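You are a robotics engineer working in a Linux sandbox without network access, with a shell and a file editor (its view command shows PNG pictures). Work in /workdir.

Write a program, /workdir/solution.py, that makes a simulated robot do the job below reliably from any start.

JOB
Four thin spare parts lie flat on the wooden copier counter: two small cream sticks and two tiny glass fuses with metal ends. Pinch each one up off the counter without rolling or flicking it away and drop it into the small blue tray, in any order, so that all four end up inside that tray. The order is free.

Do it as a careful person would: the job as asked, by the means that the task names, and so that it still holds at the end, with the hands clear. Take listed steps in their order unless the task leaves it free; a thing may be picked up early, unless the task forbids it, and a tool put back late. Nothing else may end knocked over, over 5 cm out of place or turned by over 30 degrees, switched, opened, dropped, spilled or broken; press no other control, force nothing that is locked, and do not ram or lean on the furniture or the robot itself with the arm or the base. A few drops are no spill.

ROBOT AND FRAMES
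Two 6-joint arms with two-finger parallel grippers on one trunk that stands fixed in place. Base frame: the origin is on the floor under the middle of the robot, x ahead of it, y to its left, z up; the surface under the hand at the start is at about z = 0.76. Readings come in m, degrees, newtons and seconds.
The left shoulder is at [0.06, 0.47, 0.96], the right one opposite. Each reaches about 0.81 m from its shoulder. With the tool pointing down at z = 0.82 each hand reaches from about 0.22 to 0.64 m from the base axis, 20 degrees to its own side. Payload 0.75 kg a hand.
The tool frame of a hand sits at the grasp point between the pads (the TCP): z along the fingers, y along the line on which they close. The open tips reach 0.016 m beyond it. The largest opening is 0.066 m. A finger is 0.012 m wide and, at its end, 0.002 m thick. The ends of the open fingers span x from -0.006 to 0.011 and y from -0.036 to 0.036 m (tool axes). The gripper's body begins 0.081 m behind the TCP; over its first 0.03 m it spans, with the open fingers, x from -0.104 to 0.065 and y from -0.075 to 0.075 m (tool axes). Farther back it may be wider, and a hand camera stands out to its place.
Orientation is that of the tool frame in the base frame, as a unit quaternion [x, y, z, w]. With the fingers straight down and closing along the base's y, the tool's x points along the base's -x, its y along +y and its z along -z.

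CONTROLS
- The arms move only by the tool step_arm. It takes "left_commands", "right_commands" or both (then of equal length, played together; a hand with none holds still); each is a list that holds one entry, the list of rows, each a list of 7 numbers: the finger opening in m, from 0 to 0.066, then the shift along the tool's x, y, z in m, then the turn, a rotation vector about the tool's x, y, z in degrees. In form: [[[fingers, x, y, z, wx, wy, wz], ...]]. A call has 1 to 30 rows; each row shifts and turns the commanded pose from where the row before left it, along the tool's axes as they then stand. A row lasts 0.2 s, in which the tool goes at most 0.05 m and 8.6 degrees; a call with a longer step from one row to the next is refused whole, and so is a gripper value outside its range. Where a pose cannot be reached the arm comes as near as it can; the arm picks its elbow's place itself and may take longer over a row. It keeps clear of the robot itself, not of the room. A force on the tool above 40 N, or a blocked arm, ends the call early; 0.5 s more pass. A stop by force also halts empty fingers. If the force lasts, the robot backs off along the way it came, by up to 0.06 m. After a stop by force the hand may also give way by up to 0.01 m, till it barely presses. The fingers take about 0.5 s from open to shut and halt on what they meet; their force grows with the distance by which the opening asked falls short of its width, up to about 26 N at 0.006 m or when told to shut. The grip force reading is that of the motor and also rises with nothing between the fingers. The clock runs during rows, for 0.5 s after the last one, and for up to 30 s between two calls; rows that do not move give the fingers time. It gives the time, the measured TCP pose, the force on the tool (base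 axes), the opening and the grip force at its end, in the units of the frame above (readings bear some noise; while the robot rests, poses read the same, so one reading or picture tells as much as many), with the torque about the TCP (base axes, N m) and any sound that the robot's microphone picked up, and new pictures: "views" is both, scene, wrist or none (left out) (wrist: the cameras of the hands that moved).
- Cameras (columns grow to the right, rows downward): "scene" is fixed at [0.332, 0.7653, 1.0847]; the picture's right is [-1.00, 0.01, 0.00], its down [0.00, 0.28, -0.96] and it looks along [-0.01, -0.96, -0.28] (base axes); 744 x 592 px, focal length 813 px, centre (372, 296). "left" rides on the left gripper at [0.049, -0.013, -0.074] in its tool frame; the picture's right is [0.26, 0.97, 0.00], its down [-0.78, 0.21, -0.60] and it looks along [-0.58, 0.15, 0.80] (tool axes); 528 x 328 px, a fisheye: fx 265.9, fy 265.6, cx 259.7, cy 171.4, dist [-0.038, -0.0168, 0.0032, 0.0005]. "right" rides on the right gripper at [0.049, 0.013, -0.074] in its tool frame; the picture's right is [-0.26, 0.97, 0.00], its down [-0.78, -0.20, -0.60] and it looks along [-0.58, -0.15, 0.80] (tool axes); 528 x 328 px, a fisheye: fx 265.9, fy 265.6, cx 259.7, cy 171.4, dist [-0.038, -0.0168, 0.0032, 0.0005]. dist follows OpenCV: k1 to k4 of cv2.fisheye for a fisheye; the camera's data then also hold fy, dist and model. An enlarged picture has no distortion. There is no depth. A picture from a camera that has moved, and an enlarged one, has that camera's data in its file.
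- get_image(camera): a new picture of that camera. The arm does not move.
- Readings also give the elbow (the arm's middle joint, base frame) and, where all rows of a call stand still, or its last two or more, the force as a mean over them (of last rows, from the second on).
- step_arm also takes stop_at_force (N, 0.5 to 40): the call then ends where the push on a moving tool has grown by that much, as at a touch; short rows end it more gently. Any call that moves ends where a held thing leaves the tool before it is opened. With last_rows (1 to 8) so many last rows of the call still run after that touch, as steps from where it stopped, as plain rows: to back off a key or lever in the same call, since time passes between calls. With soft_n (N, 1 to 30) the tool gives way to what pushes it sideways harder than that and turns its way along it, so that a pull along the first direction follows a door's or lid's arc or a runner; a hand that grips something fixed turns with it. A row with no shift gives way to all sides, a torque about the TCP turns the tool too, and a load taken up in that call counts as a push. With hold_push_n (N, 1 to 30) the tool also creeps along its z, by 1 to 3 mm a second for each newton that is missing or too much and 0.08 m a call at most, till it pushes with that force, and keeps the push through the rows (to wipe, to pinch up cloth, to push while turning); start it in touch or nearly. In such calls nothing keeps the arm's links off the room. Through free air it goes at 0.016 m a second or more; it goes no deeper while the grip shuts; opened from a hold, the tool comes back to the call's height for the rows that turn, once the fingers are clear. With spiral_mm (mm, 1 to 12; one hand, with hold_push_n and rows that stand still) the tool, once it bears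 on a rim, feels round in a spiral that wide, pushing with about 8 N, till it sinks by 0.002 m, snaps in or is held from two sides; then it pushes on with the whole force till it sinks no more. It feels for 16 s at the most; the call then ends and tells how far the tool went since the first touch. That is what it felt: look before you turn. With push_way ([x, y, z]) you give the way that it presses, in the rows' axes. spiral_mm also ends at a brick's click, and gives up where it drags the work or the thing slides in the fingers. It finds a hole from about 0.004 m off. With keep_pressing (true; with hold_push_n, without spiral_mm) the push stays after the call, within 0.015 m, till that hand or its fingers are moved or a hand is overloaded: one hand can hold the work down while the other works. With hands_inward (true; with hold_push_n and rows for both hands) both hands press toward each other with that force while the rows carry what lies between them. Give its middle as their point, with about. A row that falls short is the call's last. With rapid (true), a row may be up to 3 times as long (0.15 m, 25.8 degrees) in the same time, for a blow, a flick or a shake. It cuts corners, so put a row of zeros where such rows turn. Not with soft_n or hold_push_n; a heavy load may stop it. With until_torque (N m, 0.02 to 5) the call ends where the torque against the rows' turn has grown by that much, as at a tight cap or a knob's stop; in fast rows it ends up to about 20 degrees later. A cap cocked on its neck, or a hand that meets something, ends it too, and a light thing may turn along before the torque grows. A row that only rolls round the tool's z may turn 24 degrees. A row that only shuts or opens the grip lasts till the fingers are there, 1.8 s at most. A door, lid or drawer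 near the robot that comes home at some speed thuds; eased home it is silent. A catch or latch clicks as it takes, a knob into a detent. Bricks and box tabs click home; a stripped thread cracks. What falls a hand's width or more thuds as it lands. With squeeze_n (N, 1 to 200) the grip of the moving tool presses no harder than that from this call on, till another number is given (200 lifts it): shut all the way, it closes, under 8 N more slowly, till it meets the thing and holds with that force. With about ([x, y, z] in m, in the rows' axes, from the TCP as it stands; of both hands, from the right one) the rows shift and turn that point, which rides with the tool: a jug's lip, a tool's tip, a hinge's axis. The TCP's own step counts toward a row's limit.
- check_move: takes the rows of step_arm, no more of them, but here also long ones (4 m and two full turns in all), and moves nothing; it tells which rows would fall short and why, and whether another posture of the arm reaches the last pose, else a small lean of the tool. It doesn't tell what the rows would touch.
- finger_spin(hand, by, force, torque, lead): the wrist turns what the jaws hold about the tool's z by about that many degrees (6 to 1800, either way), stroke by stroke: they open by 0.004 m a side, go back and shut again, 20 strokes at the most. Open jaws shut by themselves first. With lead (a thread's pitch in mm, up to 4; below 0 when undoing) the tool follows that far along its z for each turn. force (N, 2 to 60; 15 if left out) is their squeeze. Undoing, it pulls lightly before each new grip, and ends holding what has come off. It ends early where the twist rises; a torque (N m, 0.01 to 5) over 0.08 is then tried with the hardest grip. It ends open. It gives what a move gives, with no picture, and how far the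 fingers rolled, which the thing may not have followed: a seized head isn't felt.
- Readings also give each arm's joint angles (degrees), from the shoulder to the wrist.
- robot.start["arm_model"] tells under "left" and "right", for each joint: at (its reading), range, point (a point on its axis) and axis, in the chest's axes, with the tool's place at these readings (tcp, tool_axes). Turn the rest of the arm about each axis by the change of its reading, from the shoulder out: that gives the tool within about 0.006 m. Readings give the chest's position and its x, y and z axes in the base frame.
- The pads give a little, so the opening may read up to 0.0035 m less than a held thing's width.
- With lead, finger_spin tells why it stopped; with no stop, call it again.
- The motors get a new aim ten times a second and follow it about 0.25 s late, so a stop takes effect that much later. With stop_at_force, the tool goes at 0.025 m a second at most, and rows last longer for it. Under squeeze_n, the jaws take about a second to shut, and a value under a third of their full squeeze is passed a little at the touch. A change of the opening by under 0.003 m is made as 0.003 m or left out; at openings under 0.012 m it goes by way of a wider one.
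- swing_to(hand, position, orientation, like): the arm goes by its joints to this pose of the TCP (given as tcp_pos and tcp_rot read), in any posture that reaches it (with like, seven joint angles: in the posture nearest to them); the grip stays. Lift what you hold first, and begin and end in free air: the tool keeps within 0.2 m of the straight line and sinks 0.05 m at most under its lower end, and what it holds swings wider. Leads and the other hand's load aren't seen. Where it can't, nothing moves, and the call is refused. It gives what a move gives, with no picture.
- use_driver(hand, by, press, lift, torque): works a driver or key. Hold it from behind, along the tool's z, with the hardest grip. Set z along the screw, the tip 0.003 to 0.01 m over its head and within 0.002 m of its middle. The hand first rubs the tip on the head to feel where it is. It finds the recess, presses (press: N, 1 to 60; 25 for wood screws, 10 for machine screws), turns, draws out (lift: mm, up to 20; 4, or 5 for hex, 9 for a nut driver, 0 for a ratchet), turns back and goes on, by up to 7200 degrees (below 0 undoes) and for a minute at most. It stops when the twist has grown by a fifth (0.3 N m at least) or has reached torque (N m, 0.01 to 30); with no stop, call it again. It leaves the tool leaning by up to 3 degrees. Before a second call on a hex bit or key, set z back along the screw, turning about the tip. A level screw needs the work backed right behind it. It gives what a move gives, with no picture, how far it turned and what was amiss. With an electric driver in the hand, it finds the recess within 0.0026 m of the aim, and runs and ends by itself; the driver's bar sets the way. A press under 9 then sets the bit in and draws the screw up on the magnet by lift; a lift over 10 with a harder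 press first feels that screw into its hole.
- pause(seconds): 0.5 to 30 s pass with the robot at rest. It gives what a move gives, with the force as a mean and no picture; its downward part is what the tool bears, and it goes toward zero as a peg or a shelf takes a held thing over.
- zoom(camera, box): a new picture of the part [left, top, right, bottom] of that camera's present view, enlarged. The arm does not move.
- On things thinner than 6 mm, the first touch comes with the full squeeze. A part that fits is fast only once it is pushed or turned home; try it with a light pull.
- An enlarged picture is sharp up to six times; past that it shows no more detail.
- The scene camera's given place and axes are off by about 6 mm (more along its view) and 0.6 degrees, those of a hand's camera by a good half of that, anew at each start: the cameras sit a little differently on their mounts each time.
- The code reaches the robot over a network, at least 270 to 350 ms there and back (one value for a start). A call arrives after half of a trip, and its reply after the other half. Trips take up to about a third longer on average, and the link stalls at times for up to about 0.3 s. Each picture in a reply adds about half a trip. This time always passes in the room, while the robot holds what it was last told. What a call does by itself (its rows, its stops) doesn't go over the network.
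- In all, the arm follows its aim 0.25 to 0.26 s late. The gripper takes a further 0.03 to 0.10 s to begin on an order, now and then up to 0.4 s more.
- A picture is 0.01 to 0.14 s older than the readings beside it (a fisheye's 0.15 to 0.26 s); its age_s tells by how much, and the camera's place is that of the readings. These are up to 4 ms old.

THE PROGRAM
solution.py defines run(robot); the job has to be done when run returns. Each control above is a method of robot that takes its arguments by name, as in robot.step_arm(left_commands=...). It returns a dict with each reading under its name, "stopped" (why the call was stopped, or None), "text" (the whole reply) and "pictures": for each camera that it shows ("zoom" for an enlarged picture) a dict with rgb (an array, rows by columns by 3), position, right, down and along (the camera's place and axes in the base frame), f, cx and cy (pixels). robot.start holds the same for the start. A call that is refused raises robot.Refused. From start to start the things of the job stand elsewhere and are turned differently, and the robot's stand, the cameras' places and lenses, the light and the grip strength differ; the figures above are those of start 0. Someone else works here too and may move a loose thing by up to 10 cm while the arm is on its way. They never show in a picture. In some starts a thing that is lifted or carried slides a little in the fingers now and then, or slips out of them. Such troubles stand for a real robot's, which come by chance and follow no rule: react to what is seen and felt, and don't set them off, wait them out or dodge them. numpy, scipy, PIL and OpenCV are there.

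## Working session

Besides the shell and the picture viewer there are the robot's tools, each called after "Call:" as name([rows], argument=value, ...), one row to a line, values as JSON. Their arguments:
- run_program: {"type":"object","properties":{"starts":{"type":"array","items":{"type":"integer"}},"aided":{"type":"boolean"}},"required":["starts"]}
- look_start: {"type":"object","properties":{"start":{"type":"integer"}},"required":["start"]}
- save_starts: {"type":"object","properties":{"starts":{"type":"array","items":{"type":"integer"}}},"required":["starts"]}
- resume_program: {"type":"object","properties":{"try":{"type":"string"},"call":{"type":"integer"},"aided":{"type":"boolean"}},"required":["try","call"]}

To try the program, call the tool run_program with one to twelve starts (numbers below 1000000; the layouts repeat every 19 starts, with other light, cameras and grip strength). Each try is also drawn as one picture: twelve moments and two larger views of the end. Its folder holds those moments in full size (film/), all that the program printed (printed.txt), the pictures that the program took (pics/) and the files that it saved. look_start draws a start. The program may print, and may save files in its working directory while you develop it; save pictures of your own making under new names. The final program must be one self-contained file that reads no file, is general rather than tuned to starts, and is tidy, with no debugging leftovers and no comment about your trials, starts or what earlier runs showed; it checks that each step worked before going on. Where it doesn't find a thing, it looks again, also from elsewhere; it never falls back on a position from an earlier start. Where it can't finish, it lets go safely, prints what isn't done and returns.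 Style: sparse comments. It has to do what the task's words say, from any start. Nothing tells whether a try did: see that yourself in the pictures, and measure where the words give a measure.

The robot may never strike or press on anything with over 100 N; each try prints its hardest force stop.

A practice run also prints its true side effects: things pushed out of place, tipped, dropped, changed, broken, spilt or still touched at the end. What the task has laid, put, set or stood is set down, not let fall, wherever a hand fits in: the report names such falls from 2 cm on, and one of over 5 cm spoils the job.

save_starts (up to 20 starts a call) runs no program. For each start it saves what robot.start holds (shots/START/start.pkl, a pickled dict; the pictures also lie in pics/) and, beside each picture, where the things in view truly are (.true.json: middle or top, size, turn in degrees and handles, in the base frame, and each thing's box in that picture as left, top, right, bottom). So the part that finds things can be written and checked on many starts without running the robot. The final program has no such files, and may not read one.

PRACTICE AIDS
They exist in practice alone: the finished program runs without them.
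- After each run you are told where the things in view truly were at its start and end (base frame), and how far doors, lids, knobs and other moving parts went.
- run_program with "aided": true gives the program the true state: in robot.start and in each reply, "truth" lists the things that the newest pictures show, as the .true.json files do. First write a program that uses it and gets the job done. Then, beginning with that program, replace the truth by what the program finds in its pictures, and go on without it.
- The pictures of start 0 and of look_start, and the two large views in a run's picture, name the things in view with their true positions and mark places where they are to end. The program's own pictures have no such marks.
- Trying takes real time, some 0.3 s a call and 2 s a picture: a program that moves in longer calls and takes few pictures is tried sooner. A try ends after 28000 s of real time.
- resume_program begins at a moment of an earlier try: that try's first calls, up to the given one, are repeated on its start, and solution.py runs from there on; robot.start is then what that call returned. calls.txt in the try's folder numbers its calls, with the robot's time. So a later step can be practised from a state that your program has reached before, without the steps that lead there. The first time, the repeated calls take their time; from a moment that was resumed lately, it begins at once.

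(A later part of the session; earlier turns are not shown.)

View /workdir/runs/002_start0/film.png

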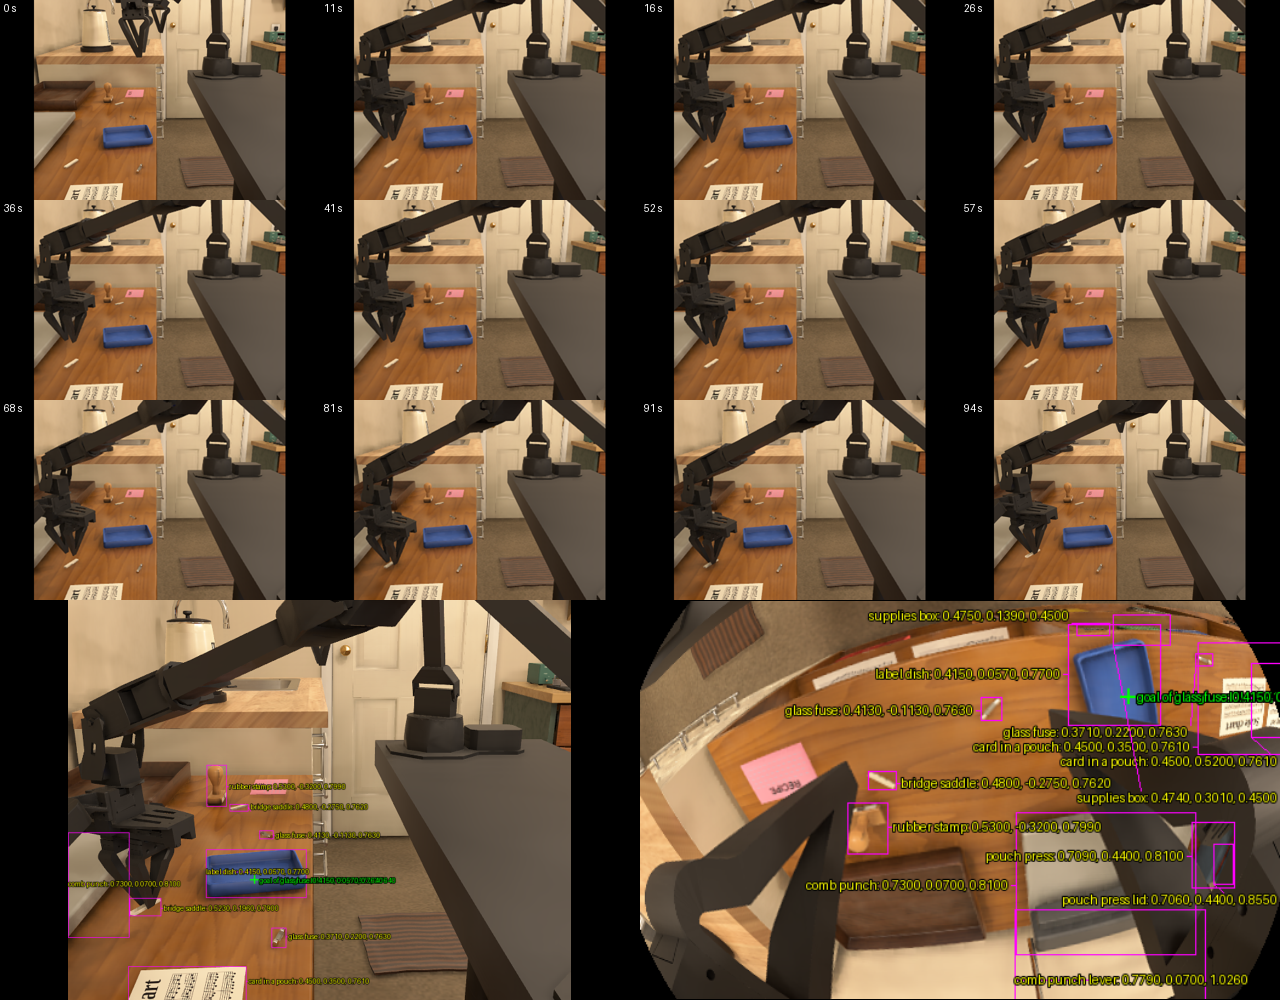

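```bash
cd /workdir; python3 -c "
import numpy as np,cv2
d='runs/002_start0/pics/'
r=lambda n:cv2.imread(d+n+'.png')
cv2.imwrite('pics/a.png',np.vstack([np.hstack([r('004_left'),r('006_left')]),np.hstack([r('058_left'),r('075_left')]),np.hstack([r('077_left'),r('079_left')]),np.hstack([r('007_zoom'),r('080_zoom')])]))
cv2.imwrite('pics/b.png',np.hstack([r('003_zoom'),r('076_zoom')]))
"; head -20 runs/002_start0/calls.txt | cut -c1-200
```

```text
1 1.1 s step_arm
2 2.4 s step_arm
3 2.7 s zoom
4 5.8 s step_arm
5 7.4 s step_arm
6 9.1 s step_arm
7 9.6 s zoom
8 11.0 s step_arm
9 12.3 s step_arm
10 13.6 s step_arm
11 14.9 s step_arm
12 16.1 s step_arm
13 17.4 s step_arm
14 18.6 s step_arm
15 19.9 s step_arm
16 21.1 s step_arm
17 22.4 s step_arm
18 23.7 s step_arm
19 24.9 s step_arm
20 26.2 s step_arm
```

View /workdir/pics/a.png

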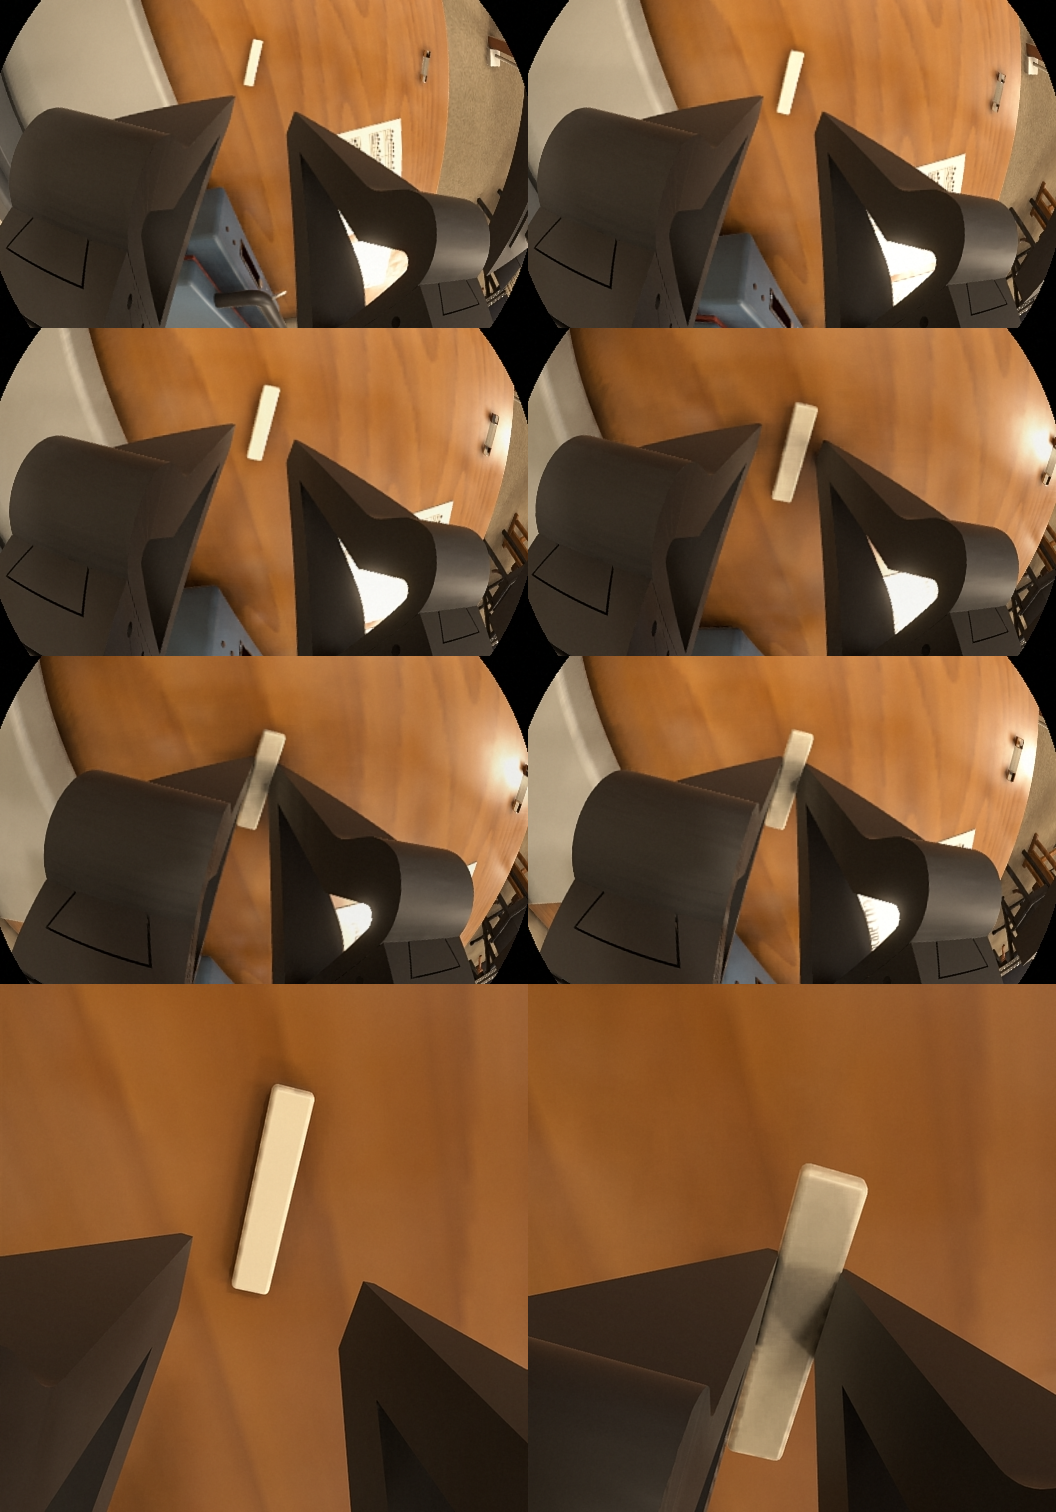

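View /workdir/pics/b.png

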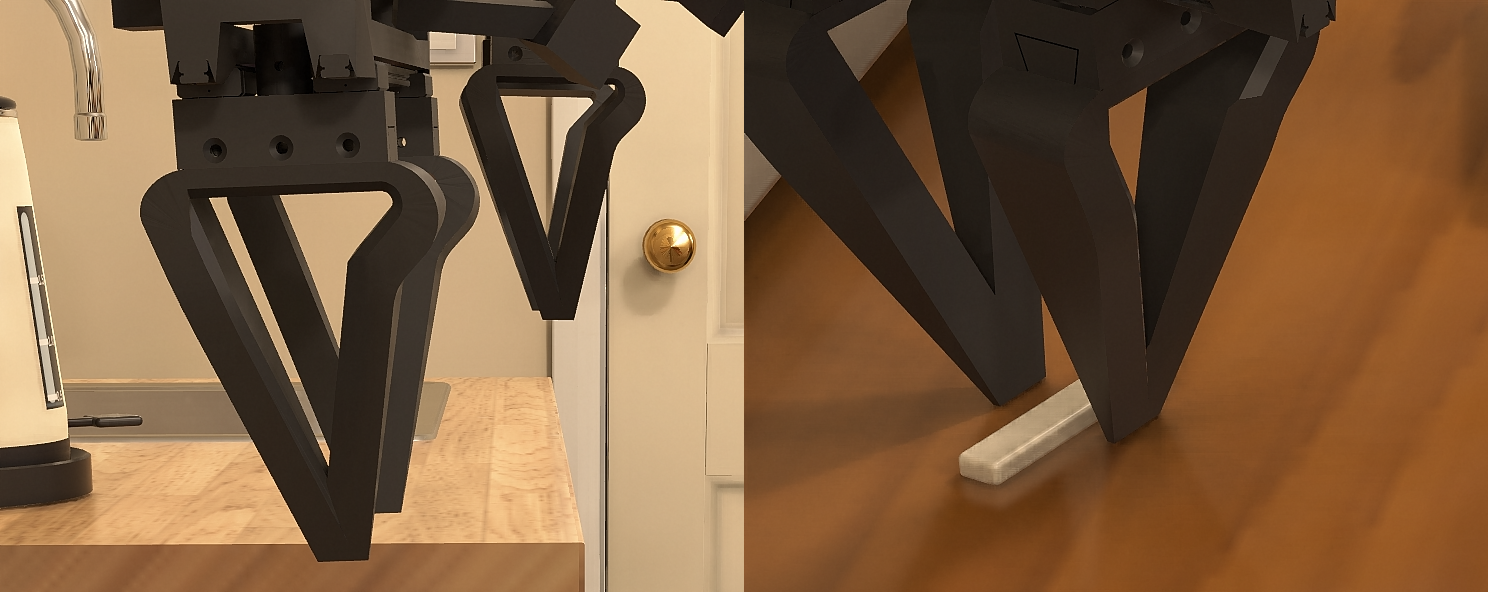

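```bash
cd /workdir; cat > dev/geo.py <<'EOF'
import numpy as np, pickle, json, cv2
from scipy.spatial.transform import Rotation as Rot
from scipy.optimize import least_squares
np.set_printoptions(precision=4, suppress=True, linewidth=200)
def axes(p): return np.array([p['right'],p['down'],p['along']],float).T
def proj(p,X,R=None,c=None):
    R=axes(p) if R is None else R; c=np.array(p['position']) if c is None else c
    q=(np.asarray(X)-c)@R
    if p.get('model')=='fisheye':
        r=np.hypot(q[...,0],q[...,1]); th=np.arctan2(r,q[...,2]); k=p['dist']
        td=th*(1+k[0]*th**2+k[1]*th**4+k[2]*th**6+k[3]*th**8); s=td/np.maximum(r,1e-9)
        return np.stack([p['f']*q[...,0]*s+p['cx'],p['fy']*q[...,1]*s+p['cy']],-1)
    return np.stack([p['f']*q[...,0]/q[...,2]+p['cx'],p['f']*q[...,1]/q[...,2]+p['cy']],-1)
def corners(t):
    s=np.array(t['size'])/2; R=Rot.from_euler('z',t['yaw'],degrees=True)
    return np.array(t['centre'])+R.apply(np.array([[a,b,c] for a in(-1,1) for b in(-1,1) for c in(-1,1)])*s)
def fit(p,things,names=('bridge saddle','glass fuse','label dish','card in a pouch','index card')):
    h,w=p['rgb'].shape[:2]
    T=[t for t in things if 'box' in t and 'size' in t and 'centre' in t and t['name'] in names and t['box'][0]>0 and t['box'][1]>0 and t['box'][2]<w-1 and t['box'][3]<h-1]
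    def res(x):
        R=Rot.from_rotvec(x[:3]).as_matrix()@axes(p); c=np.array(p['position'])+x[3:]
        r=[]
        for t in T:
            u=proj(p,corners(t),R,c); r+=list(np.r_[u.min(0),u.max(0)]-np.array(t['box']))
        return np.r_[r,x[:3]/0.2,x[3:]/0.03]
    s=least_squares(res,np.zeros(6),loss='soft_l1')
    return s.x,len(T),np.abs(s.fun[:-6]).mean() if T else 0
EOF
cat > dev/e1.py <<'EOF'
from geo import *
for s in range(19):
    d=pickle.load(open(f'../shots/{s}/start.pkl','rb'))
    out=f'{s:2d} '
    for c in ['left','right','scene']:
        x,n,e=fit(d['pictures'][c],json.load(open(f'../shots/{s}/pics/000_{c}.true.json'))['things'])
        out+=f"{c} n{n} e{e:.1f} rot{np.degrees(x[:3]).round(1)} pos{(x[3:]*1000).round(0)} | "
    print(out)
L=pickle.load(open('../runs/002_start0/log.pkl','rb'))
for l in L:
    o=l[4]
    if 'left' in o.get('pictures',{}):
        print(l[0],[(t['name'],t.get('box')) for t in o['truth']] if l[0]=='hover' else '')
        p=o['pictures']['left']; R=Rot.from_quat(o['left_tcp_rot'])
        print(R.inv().apply(p['position']-np.array(o['left_tcp_pos'])), R.inv().apply(axes(p).T).ravel())
print(L[3][4]['truth'])
EOF
cd dev; python3 e1.py
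```

```text
 0 left n7 e2.2 rot[-1.8  1.1 -3.5] pos[ 5.  8. -3.] | right n5 e2.2 rot[ 1.  -0.1  1.8] pos[11.  0.  3.] | scene n6 e0.7 rot[ 0.3 -0.1  0.1] pos[-2. -1. -1.] | 
 1 left n6 e2.3 rot[-1.8  0.8 -3.4] pos[8. 4. 1.] | right n4 e0.8 rot[-1.9 -0.7  4.4] pos[11.  7.  5.] | scene n6 e0.8 rot[0.  0.2 0. ] pos[-3. -3. 10.] | 
 2 left n4 e2.2 rot[5.9 0.  3.1] pos[ 11. -18. -27.] | right n3 e1.0 rot[-0.5  2.  -1.3] pos[20.  4.  2.] | scene n6 e0.8 rot[0.2 0.4 0.1] pos[ 3. 19. 14.] | 
 3 left n4 e3.1 rot[-2.  -4.2 -1.9] pos[-19.  12.  -6.] | right n6 e1.6 rot[ 1.1  0.2 -1.2] pos[2. 2. 3.] | scene n6 e0.8 rot[ 0.8 -0.  -0. ] pos[-6. 11. 17.] | 
 4 left n6 e3.6 rot[-4.2  2.7 -0.7] pos[-2.  7.  9.] | right n6 e1.3 rot[ 2.4 -1.3 -2.3] pos[-3.  7.  1.] | scene n7 e0.6 rot[-0.4 -0.   0.1] pos[-3. -3.  7.] | 
 5 left n6 e2.3 rot[1.9 1.9 1.5] pos[ 0. -7. -1.] | right n3 e2.4 rot[ 0.4 -0.5  0.9] pos[  0. -10.  -3.] | scene n6 e1.0 rot[ 0.   0.3 -0.1] pos[11. -1.  1.] | 
 6 left n5 e0.9 rot[ 0.1 -1.3  1.3] pos[-16.  -6.  -7.] | right n4 e4.4 rot[-7.   4.7  1.4] pos[28. 80. 34.] | scene n5 e0.9 rot[-0.2  0.4 -0.4] pos[ 7. -3. -4.] | 
 7 left n5 e1.5 rot[-0.3 -7.1  3. ] pos[-15.  -4.  -9.] | right n6 e2.1 rot[-1.1 -2.5  2.3] pos[-1. -4. -5.] | scene n6 e0.9 rot[-0.1 -0.4 -0.1] pos[-4. -4.  4.] | 
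 8 left n5 e1.5 rot[-1.6  1.   2. ] pos[ 1. -0.  1.] | right n6 e4.3 rot[ 1.7  1.4 -1.4] pos[-1. 25.  8.] | scene n7 e0.7 rot[ 0.  -0.4 -0. ] pos[-1. -6.  8.] | 
 9 left n2 e2.3 rot[ 3.4  2.4 -6.8] pos[-69.  16. 189.] | right n5 e4.9 rot[  0.6 -12.4  -3.1] pos[-89.   2. -69.] | scene n6 e0.6 rot[ 0.2 -0.2  0.2] pos[ 9. 11. 12.] | 
10 left n4 e2.5 rot[  1.6 -12.8   2.1] pos[-54. -21. -38.] | right n7 e5.0 rot[ 3.4  5.2 -4.6] pos[ 8. -1.  6.] | scene n6 e0.9 rot[ 0.1 -0.4 -0.2] pos[-2. -7.  8.] | 
11 left n4 e1.6 rot[0.2 5.  3.2] pos[25. -9.  4.] | right n3 e4.7 rot[ 0.   1.5 -1.1] pos[22. -1. -4.] | scene n6 e0.7 rot[-0.1  0.2  0.5] pos[ -6. -16.   3.] | 
12 left n4 e1.4 rot[ 3.3 -0.9 -2. ] pos[11.  1.  7.] | right n5 e3.7 rot[ 1.7  1.  -0.4] pos[-3. -7.  2.] | scene n6 e0.6 rot[ 0.3 -0.1  0.2] pos[-0. 16. -2.] | 
13 left n5 e4.3 rot[0.9 3.4 0.2] pos[12. -2.  3.] | right n6 e0.9 rot[ 2.1  0.5 -4.7] pos[-12.   4.  -3.] | scene n6 e0.7 rot[-0.5  1.1 -1. ] pos[0. 4. 3.] | 
14 left n5 e3.8 rot[  1.4 -11.    4.1] pos[-57.  -6. -35.] | right n7 e3.6 rot[4.3 1.4 2.4] pos[-1.  1.  2.] | scene n6 e0.9 rot[ 0.  -0.7 -0.1] pos[-16.  -1.  -5.] | 
15 left n6 e3.8 rot[ 3.5 -3.8  2. ] pos[ -2.  -9. -18.] | right n6 e0.9 rot[-1.2 -1.5  0.7] pos[-5.  1. -4.] | scene n6 e0.8 rot[0.8 0.8 0.5] pos[9. 8. 6.] | 
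16 left n4 e1.5 rot[-2.4  2.5  3.9] pos[ 1. -6.  8.] | right n5 e4.5 rot[ 2.2  4.4 -0.9] pos[17.  6.  8.] | scene n6 e0.6 rot[0.3 0.5 0.1] pos[ 4. -0.  2.] | 
17 left n5 e1.9 rot[0.3 2.8 0.7] pos[10.  1.  2.] | right n5 e1.7 rot[-1.6 -5.6  0.5] pos[-9.  9. -7.] | scene n6 e0.6 rot[-0.   0.3  0.1] pos[ 8. -1. -8.] | 
18 left n5 e1.4 rot[-0.7 -1.6 -3.3] pos[-10.   8.   0.] | right n4 e2.0 rot[ 1.  -0.7 -1.8] pos[-3. -4. -2.] | scene n6 e0.9 rot[-0.3  0.3  0.1] pos[-10. -11.  -4.] | 
hover [('bridge saddle', None), ('label dish', None), ('bridge saddle', None), ('glass fuse', None), ('glass fuse', None), ('label dish', None), ('card in a pouch', None), ('comb punch', None), ('comb punch lever', None), ('pouch press lid', None), ('pouch press', None), ('pouch press power switch', None), ('card in a pouch', None), ('rubber stamp', None), ('index card', None)]
[ 0.048  -0.0132 -0.0736] [ 0.2557  0.9668  0.0004 -0.7757  0.2055 -0.5967 -0.577   0.1522  0.8025]
low 
[ 0.0478 -0.0133 -0.0733] [ 0.2563  0.9666  0.0004 -0.7758  0.2059 -0.5965 -0.5767  0.1526  0.8026]
low 
[ 0.0482 -0.0132 -0.0734] [ 0.2556  0.9667  0.0004 -0.7754  0.2053 -0.5973 -0.5774  0.1522  0.802 ]
dn 
[ 0.048  -0.013  -0.0734] [ 0.256   0.9668  0.0015 -0.7755  0.2063 -0.5967 -0.5771  0.1516  0.8024]
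dn 
[ 0.048  -0.013  -0.0731] [ 0.2559  0.9667  0.0014 -0.7755  0.2062 -0.5968 -0.5772  0.1516  0.8023]
dn 
[ 0.0479 -0.0132 -0.0732] [ 0.256   0.9667 -0.0003 -0.776   0.2053 -0.5964 -0.5764  0.153   0.8026]
dn 
[ 0.0477 -0.0133 -0.0737] [ 0.2565  0.9665  0.0009 -0.7764  0.2066 -0.5954 -0.5757  0.1519  0.8035]
dn 
[ 0.0481 -0.0131 -0.0733] [ 0.2561  0.9666  0.0009 -0.7753  0.2059 -0.597  -0.5773  0.1522  0.8021]
dn 
[ 0.0477 -0.0134 -0.0735] [ 0.256   0.9667  0.0004 -0.7754  0.2056 -0.5971 -0.5773  0.1525  0.8021]
dn 
[ 0.0477 -0.0133 -0.0734] [ 0.2562  0.9666  0.0005 -0.776   0.2059 -0.5963 -0.5765  0.1524  0.8027]
shut 
[ 0.0478 -0.0132 -0.0735] [ 0.2555  0.9668  0.0002 -0.7764  0.2054 -0.5958 -0.5762  0.152   0.8031]
lift 
[ 0.0478 -0.0132 -0.0734] [ 0.257   0.9664  0.0005 -0.7764  0.2068 -0.5954 -0.5755  0.1526  0.8034]
[{'name': 'bridge saddle', 'centre': [0.53, 0.192, 0.762], 'size': [0.008, 0.04, 0.004], 'yaw': 154.0, 'tilt': 0, 'foot_top_z': [0.76, 0.764]}, {'name': 'label dish', 'top': [0.415, 0.057, 0.764], 'size': [0.114, 0.084], 'yaw': 11.0}, {'name': 'bridge saddle', 'centre': [0.48, -0.275, 0.762], 'size': [0.008, 0.04, 0.004], 'yaw': -46.0, 'tilt': 0, 'foot_top_z': [0.76, 0.764]}, {'name': 'glass fuse', 'centre': [0.371, 0.22, 0.763], 'size': [0.007, 0.032, 0.007], 'yaw': 166.0, 'tilt': 0, 'foot_top_z': [0.76, 0.767]}, {'name': 'glass fuse', 'centre': [0.413, -0.113, 0.763], 'size': [0.007, 0.032, 0.007], 'yaw': 40.0, 'tilt': 0, 'foot_top_z': [0.76, 0.767]}, {'name': 'label dish', 'centre': [0.415, 0.057, 0.77], 'size': [0.13, 0.1, 0.02], 'yaw': 11.0, 'tilt': 0, 'foot_top_z': [0.76, 0.78]}, {'name': 'card in a pouch', 'centre': [0.45, 0.35, 0.761], 'size': [0.15, 0.105, 0.001], 'yaw': -87.0, 'tilt': 0, 'foot_top_z': [0.76, 0.761]}, {'name': 'comb punch', 'centre':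 [0.73, 0.07, 0.81], 'size': [0.34, 0.26, 0.1], 'yaw': -90.0, 'tilt': 0, 'foot_top_z': [0.76, 0.86]}, {'name': 'comb punch lever', 'centre': [0.779, 0.07, 1.026], 'handles': [[0.77, 0.07, 1.06]], 'moves': 'turns', 'axis': [0.0, -1.0, 0.0], 'pivot': [0.83, 0.07, 0.84], 'now': -0.0, 'shut_open': [0.0, 60.0]}, {'name': 'pouch press lid', 'centre': [0.706, 0.44, 0.855], 'handles': [[0.57, 0.44, 0.858]], 'moves': 'turns', 'axis': [0.0, 1.0, 0.0], 'pivot': [0.81, 0.44, 0.86], 'now': -0.0, 'shut_open': [0.0, 85.0]}, {'name': 'pouch press', 'centre': [0.709, 0.44, 0.81], 'size': [0.28, 0.243, 0.1], 'yaw': -90.0, 'tilt': 0, 'foot_top_z': [0.76, 0.86]}, {'name': 'pouch press power switch', 'centre': [0.575, 0.5, 0.787], 'handles': [[0.57, 0.5, 0.785]], 'moves': 'turns', 'axis': [0.0, 1.0, 0.0], 'pivot': [0.588, 0.5, 0.792], 'now': -0.0, 'shut_open': [0.0, 46.0]}, {'name': 'card in a pouch', 'centre': [0.45, 0.52, 0.761], 'size': [0.15, 0.105, 0.001], 'yaw': -90.0, 'tilt': 0, 'foot_top_z': [0.76, 0.761]}, {'name': 'rubber stamp', 'centre': [0.53, -0.32, 0.799], 'size': [0.062, 0.032, 0.078], 'yaw': -90.0, 'tilt': 0, 'foot_top_z': [0.76, 0.838], 'handles': [[0.53, -0.32, 0.821]]}, {'name': 'index card', 'centre': [0.43, -0.43, 0.761], 'size': [0.127, 0.076, 0.002], 'yaw': -90.0, 'tilt': 0, 'foot_top_z': [0.76, 0.762]}]
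```

```bash
cd /workdir/dev; cat > e2.py <<'EOF'
from geo import *
import PIL.Image, PIL.ImageDraw
def rect(t):
    s=np.array(t['size'][:2])/2; a=np.radians(t['yaw']); R=np.array([[np.cos(a),-np.sin(a)],[np.sin(a),np.cos(a)]])
    return np.array(t['centre'][:2])+(np.array([[-1,-1],[1,-1],[1,1],[-1,1]])*s)@R.T
def dist(A,B):
    d=9
    for P,Q in((A,B),(B,A)):
        for p in P: d=min(d,-cv2.pointPolygonTest((Q*1000).astype(np.float32),tuple(map(float,p*1000)),True)/1000)
    return d
allT={}
for s in range(19):
    T={}
    for c in ['scene','left','right']:
        for t in json.load(open(f'../shots/{s}/pics/000_{c}.true.json'))['things']:
            if 'centre' in t and 'size' in t: T[(t['name'],tuple(t['centre']))]=t
    T=list(T.values())
    st=[t for t in T if t['name']=='rubber stamp'][0]; off=np.array(st['centre'][:2])-[0.53,-0.32]
    T=[t for t in T if t['name'] not in('comb punch','pouch press')]
    T+=[dict(name='comb punch',centre=[0.73+off[0],0.07+off[1],0.81],size=[.34,.26,.1],yaw=-90),dict(name='pouch press',centre=[0.709+off[0],0.44+off[1],0.81],size=[.28,.243,.1],yaw=-90)]
    if s==5: print([t for t in T if t['name']=='pupil tray'],off)
    allT[s]=T
    out=f'{s:2d} off {off.round(2)} '
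    for t in T:
        if t['name'] in('bridge saddle','glass fuse'):
            d=sorted((dist(rect(t),rect(u)),u['name']) for u in T if u is not t)
            out+=f"| {t['name'][:5]} x{t['centre'][0]-off[0]:.3f} "+' '.join(f'{n.split()[-1]}:{x*1000:.0f}' for x,n in d if x<0.06)
    print(out)
pickle.dump(allT,open('layouts.pkl','wb'))
EOF
python3 e2.py
```

```text
 0 off [0. 0.] | bridg x0.530 punch:58| bridg x0.480 stamp:30| glass x0.371 pouch:44| glass x0.413 
 1 off [0. 0.] | bridg x0.563 punch:19| bridg x0.459 dish:29| glass x0.551 pouch:40 punch:42 press:51| glass x0.453 stamp:45
 2 off [ 0.   -0.05] | bridg x0.358 dish:49| bridg x0.481 dish:14| glass x0.542 punch:42| glass x0.490 
 3 off [-0.05  0.05] | bridg x0.451 pouch:3 fuse:47| bridg x0.542 | glass x0.501 pouch:35 saddle:47| glass x0.502 
 4 off [-0.05 -0.05] | bridg x0.358 | bridg x0.373 | glass x0.495 pouch:32| glass x0.444 card:18 stamp:59
[{'name': 'pupil tray', 'centre': [0.7, -0.36, 0.78], 'size': [0.33, 0.25, 0.04], 'yaw': -90.0, 'tilt': 0, 'foot_top_z': [0.76, 0.8], 'box': [93, 191, 301, 311]}] [-0.05  0.  ]
 5 off [-0.05  0.  ] | bridg x0.385 pouch:9| bridg x0.360 fuse:44| glass x0.521 | glass x0.432 saddle:44
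 6 off [-0.05 -0.05] | bridg x0.533 | bridg x0.557 punch:25| glass x0.353 pouch:49| glass x0.446 
 7 off [-0.05  0.  ] | bridg x0.378 dish:52| bridg x0.533 | glass x0.525 pouch:50 punch:59| glass x0.469 stamp:46
 8 off [-0.05 -0.05] | bridg x0.529 punch:51| bridg x0.580 punch:16 fuse:21| glass x0.401 pouch:42| glass x0.536 saddle:21
 9 off [0.05 0.  ] | bridg x0.429 dish:56| bridg x0.441 dish:35| glass x0.524 | glass x0.473 stamp:34
10 off [0. 0.] | bridg x0.352 fuse:26| bridg x0.567 fuse:16 punch:19| glass x0.410 saddle:26 dish:47| glass x0.561 saddle:16 punch:26
11 off [-0.05 -0.05] | bridg x0.389 fuse:22 dish:52| bridg x0.364 | glass x0.401 saddle:22| glass x0.359 
12 off [0.05 0.  ] | bridg x0.381 pouch:59| bridg x0.562 punch:24| glass x0.511 | glass x0.539 stamp:36
13 off [-0.05  0.  ] | bridg x0.539 fuse:19 punch:53| bridg x0.472 dish:3 fuse:38| glass x0.529 saddle:19 punch:56| glass x0.412 dish:28 saddle:38
14 off [0. 0.] | bridg x0.379 | bridg x0.481 dish:52| glass x0.395 | glass x0.572 punch:32 dish:48
15 off [-0.05 -0.05] | bridg x0.535 fuse:47 pouch:49 punch:56| bridg x0.390 dish:57| glass x0.466 pouch:43 saddle:47| glass x0.406 dish:55
16 off [-0.05  0.05] | bridg x0.375 | bridg x0.527 fuse:30| glass x0.521 pouch:58| glass x0.594 saddle:30
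17 off [0.   0.05] | bridg x0.568 punch:13| bridg x0.340 | glass x0.404 | glass x0.497 
18 off [-0.05  0.  ] | bridg x0.522 dish:56| bridg x0.553 stamp:50 tray:52| glass x0.402 | glass x0.396 
```

```bash
cd /workdir; cat > solution.py <<'EOF'
import pickle
import numpy as np
from scipy.spatial.transform import Rotation as Rot
np.set_printoptions(precision=4, suppress=True, linewidth=200)
LOG=[]
def axes(p): return np.array([p['right'],p['down'],p['along']],float).T
def proj(p,X):
    q=(np.asarray(X)-np.array(p['position']))@axes(p)
    if p.get('model')=='fisheye':
        r=np.hypot(q[...,0],q[...,1]); th=np.arctan2(r,q[...,2]); k=p['dist']
        td=th*(1+k[0]*th**2+k[1]*th**4+k[2]*th**6+k[3]*th**8); s=td/np.maximum(r,1e-9)
        return np.stack([p['f']*q[...,0]*s+p['cx'],p['fy']*q[...,1]*s+p['cy']],-1)
    return np.stack([p['f']*q[...,0]/q[...,2]+p['cx'],p['f']*q[...,1]/q[...,2]+p['cy']],-1)
def ori(yaw,lean=0):
    return Rot.from_euler('z',yaw,degrees=True)*Rot.from_euler('y',-lean,degrees=True)*Rot.from_quat([0,1,0,0])
class Arm:
    def __init__(s,robot,side):
        s.r=robot; s.side=side; s.take(robot.start); s.cp=s.p.copy(); s.cR=s.R; s.g=0.066
        s.sg=1 if side=='left' else -1; s.sh=np.array([0.06,0.47*s.sg,0.96])
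    def take(s,o):
        s.o=o; s.p=np.array(o[s.side+'_tcp_pos']); s.R=Rot.from_quat(o[s.side+'_tcp_rot']); s.F=np.array(o[s.side+'_force'])
    def az(s,p): return np.degrees(np.arctan2(p[1]-s.sh[1],p[0]-s.sh[0]))
    def fit(s,p,yaw):
        d=np.array(p)-s.sh; t=np.array([d[1],-d[0],0]); t/=np.linalg.norm(t)
        for lean in range(0,50):
            R=Rot.from_rotvec(t*np.radians(lean))*ori(yaw)
            if np.linalg.norm(d-0.2*R.apply([0,0,1]))<0.592: return R
        return R
    def go(s,p,R=None,g=None,step=0.03,hold=2,tag='',**kw):
        R=s.cR if R is None else R; g=s.g if g is None else g; s.g=g
        p=np.array(p,float); d=p-s.cp; rv=(s.cR.inv()*R).as_rotvec()
        n=max(1,int(np.ceil(max(np.linalg.norm(d)/step,np.degrees(np.linalg.norm(rv))/8))))
        rows=[]; cR=s.cR
        for i in range(n):
            rows.append([g,*cR.inv().apply(d/n),*np.degrees(rv/n)]); cR=cR*Rot.from_rotvec(rv/n)
        rows+= [[g,0,0,0,0,0,0]]*hold
        o=s.r.step_arm(**{s.side+'_commands':[[list(map(float,r)) for r in rows]]},**kw)
        s.cp=p; s.cR=R; s.take(o)
        LOG.append(dict(tag=tag,side=s.side,cp=p,cq=R.as_quat(),o=o))
        print(s.side,tag,'t',o['t'],'cmd',p,'err mm',(s.p-p)*1000,'rot',np.degrees((s.R*R.inv()).as_rotvec()).round(2),'F',s.F,o['stopped'])
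        return o
def zoom(robot,cam,pic,X,m,tag):
    u=proj(pic,X); h,w=pic['rgb'].shape[:2]
    box=[int(max(0,u[:,0].min()-m)),int(max(0,u[:,1].min()-m)),int(min(w,u[:,0].max()+m)),int(min(h,u[:,1].max()+m))]
    try: o=robot.zoom(camera=cam,box=box)
    except robot.Refused as e:
        print('refused',box,e); return
    z=o['pictures']['zoom']
    print('zoom',cam,box,z['rgb'].shape,z['f'],z['cx'],z['cy'])
    LOG.append(dict(tag=tag,side=cam,o=o,box=box))
def sq(c,r): return np.array([[c[0]+a*r,c[1]+b*r,0.765] for a in(-1,1) for b in(-1,1)])
def run(robot):
    T=[t for t in robot.start['truth'] if 'centre' in t]
    tray=np.array([t for t in T if t['name']=='label dish'][0]['centre'])
    parts=[t for t in T if t['name'] in('bridge saddle','glass fuse')]
    LOG.append(dict(tag='start',side=None,o=robot.start))
    A={s:Arm(robot,s) for s in('left','right')}
    sc=robot.start['pictures']['scene']
    for y in(-0.25,-0.08,0.08,0.22): zoom(robot,'scene',sc,np.array([[x,y+d,0.76] for x in(0.29,0.62) for d in(-0.1,0.1)]),0,'scenezoom')
    for a in A.values():
        a.park=np.array([0.33,0.33*a.sg,1.0]); a.go(a.park,ori(0),tag='park',views='wrist')
    for a in A.values():
        for rel,z in((0,0.93),(65,0.92),(-65,0.92),(0,0.87)):
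            yaw=a.az(tray)+rel
            p=np.r_[tray[:2],z]
            for k in range(4):
                R=a.fit(p,yaw); v=R.apply([-0.25,0,1]); c=R.apply([0.049,0,-0.074]); p[:2]=(tray-v*(z+c[2]-0.77)/-v[2]-c)[:2]*0.7+0.3*p[:2]
            o=a.go(p,a.fit(p,yaw),g=0.066,tag='tray',views='wrist')
            zoom(robot,a.side,o['pictures'][a.side],sq(tray,0.075),10,'trayzoom')
        for t in parts:
            c=np.array(t['centre'])
            if c[1]*a.sg<0: continue
            yaw=t['yaw']+90; az=a.az(c); yaw=az+(yaw-az+90)%180-90
            p=np.r_[c[:2],0.89]
            a.go(np.r_[a.cp[:2],0.92],a.fit(np.r_[a.cp[:2],0.92],yaw),tag='up')
            o=a.go(p,a.fit(p,yaw),g=0.066,tag='hover',views='wrist')
            zoom(robot,a.side,o['pictures'][a.side],sq(c,0.05),10,'hoverzoom')
            p=np.r_[c[:2],0.825]
            o=a.go(p,a.fit(p,yaw),g=0.024,tag='low',views='wrist')
            zoom(robot,a.side,o['pictures'][a.side],np.vstack([sq(c,0.03),a.p+a.R.apply([[0,0.02,0.016],[0,-0.02,0.016]])]),10,'lowzoom')
        a.go(np.r_[a.cp[:2],0.92],a.fit(np.r_[a.cp[:2],0.92],yaw),tag='up')
        a.go(a.park,ori(0),g=0.066,tag='park')
    a=A['left']
    print(robot.check_move(left_commands=[[[0.066,0,0,0.01,0,0,0]]])['text'])
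    print(robot.check_move(left_commands=[[[0.066,-0.6,0,0.01,0,0,0]]])['text'])
    pickle.dump(LOG,open('log.pkl','wb'))
EOF
cp solution.py dev/collect1.py
```

```text
(no output)
```

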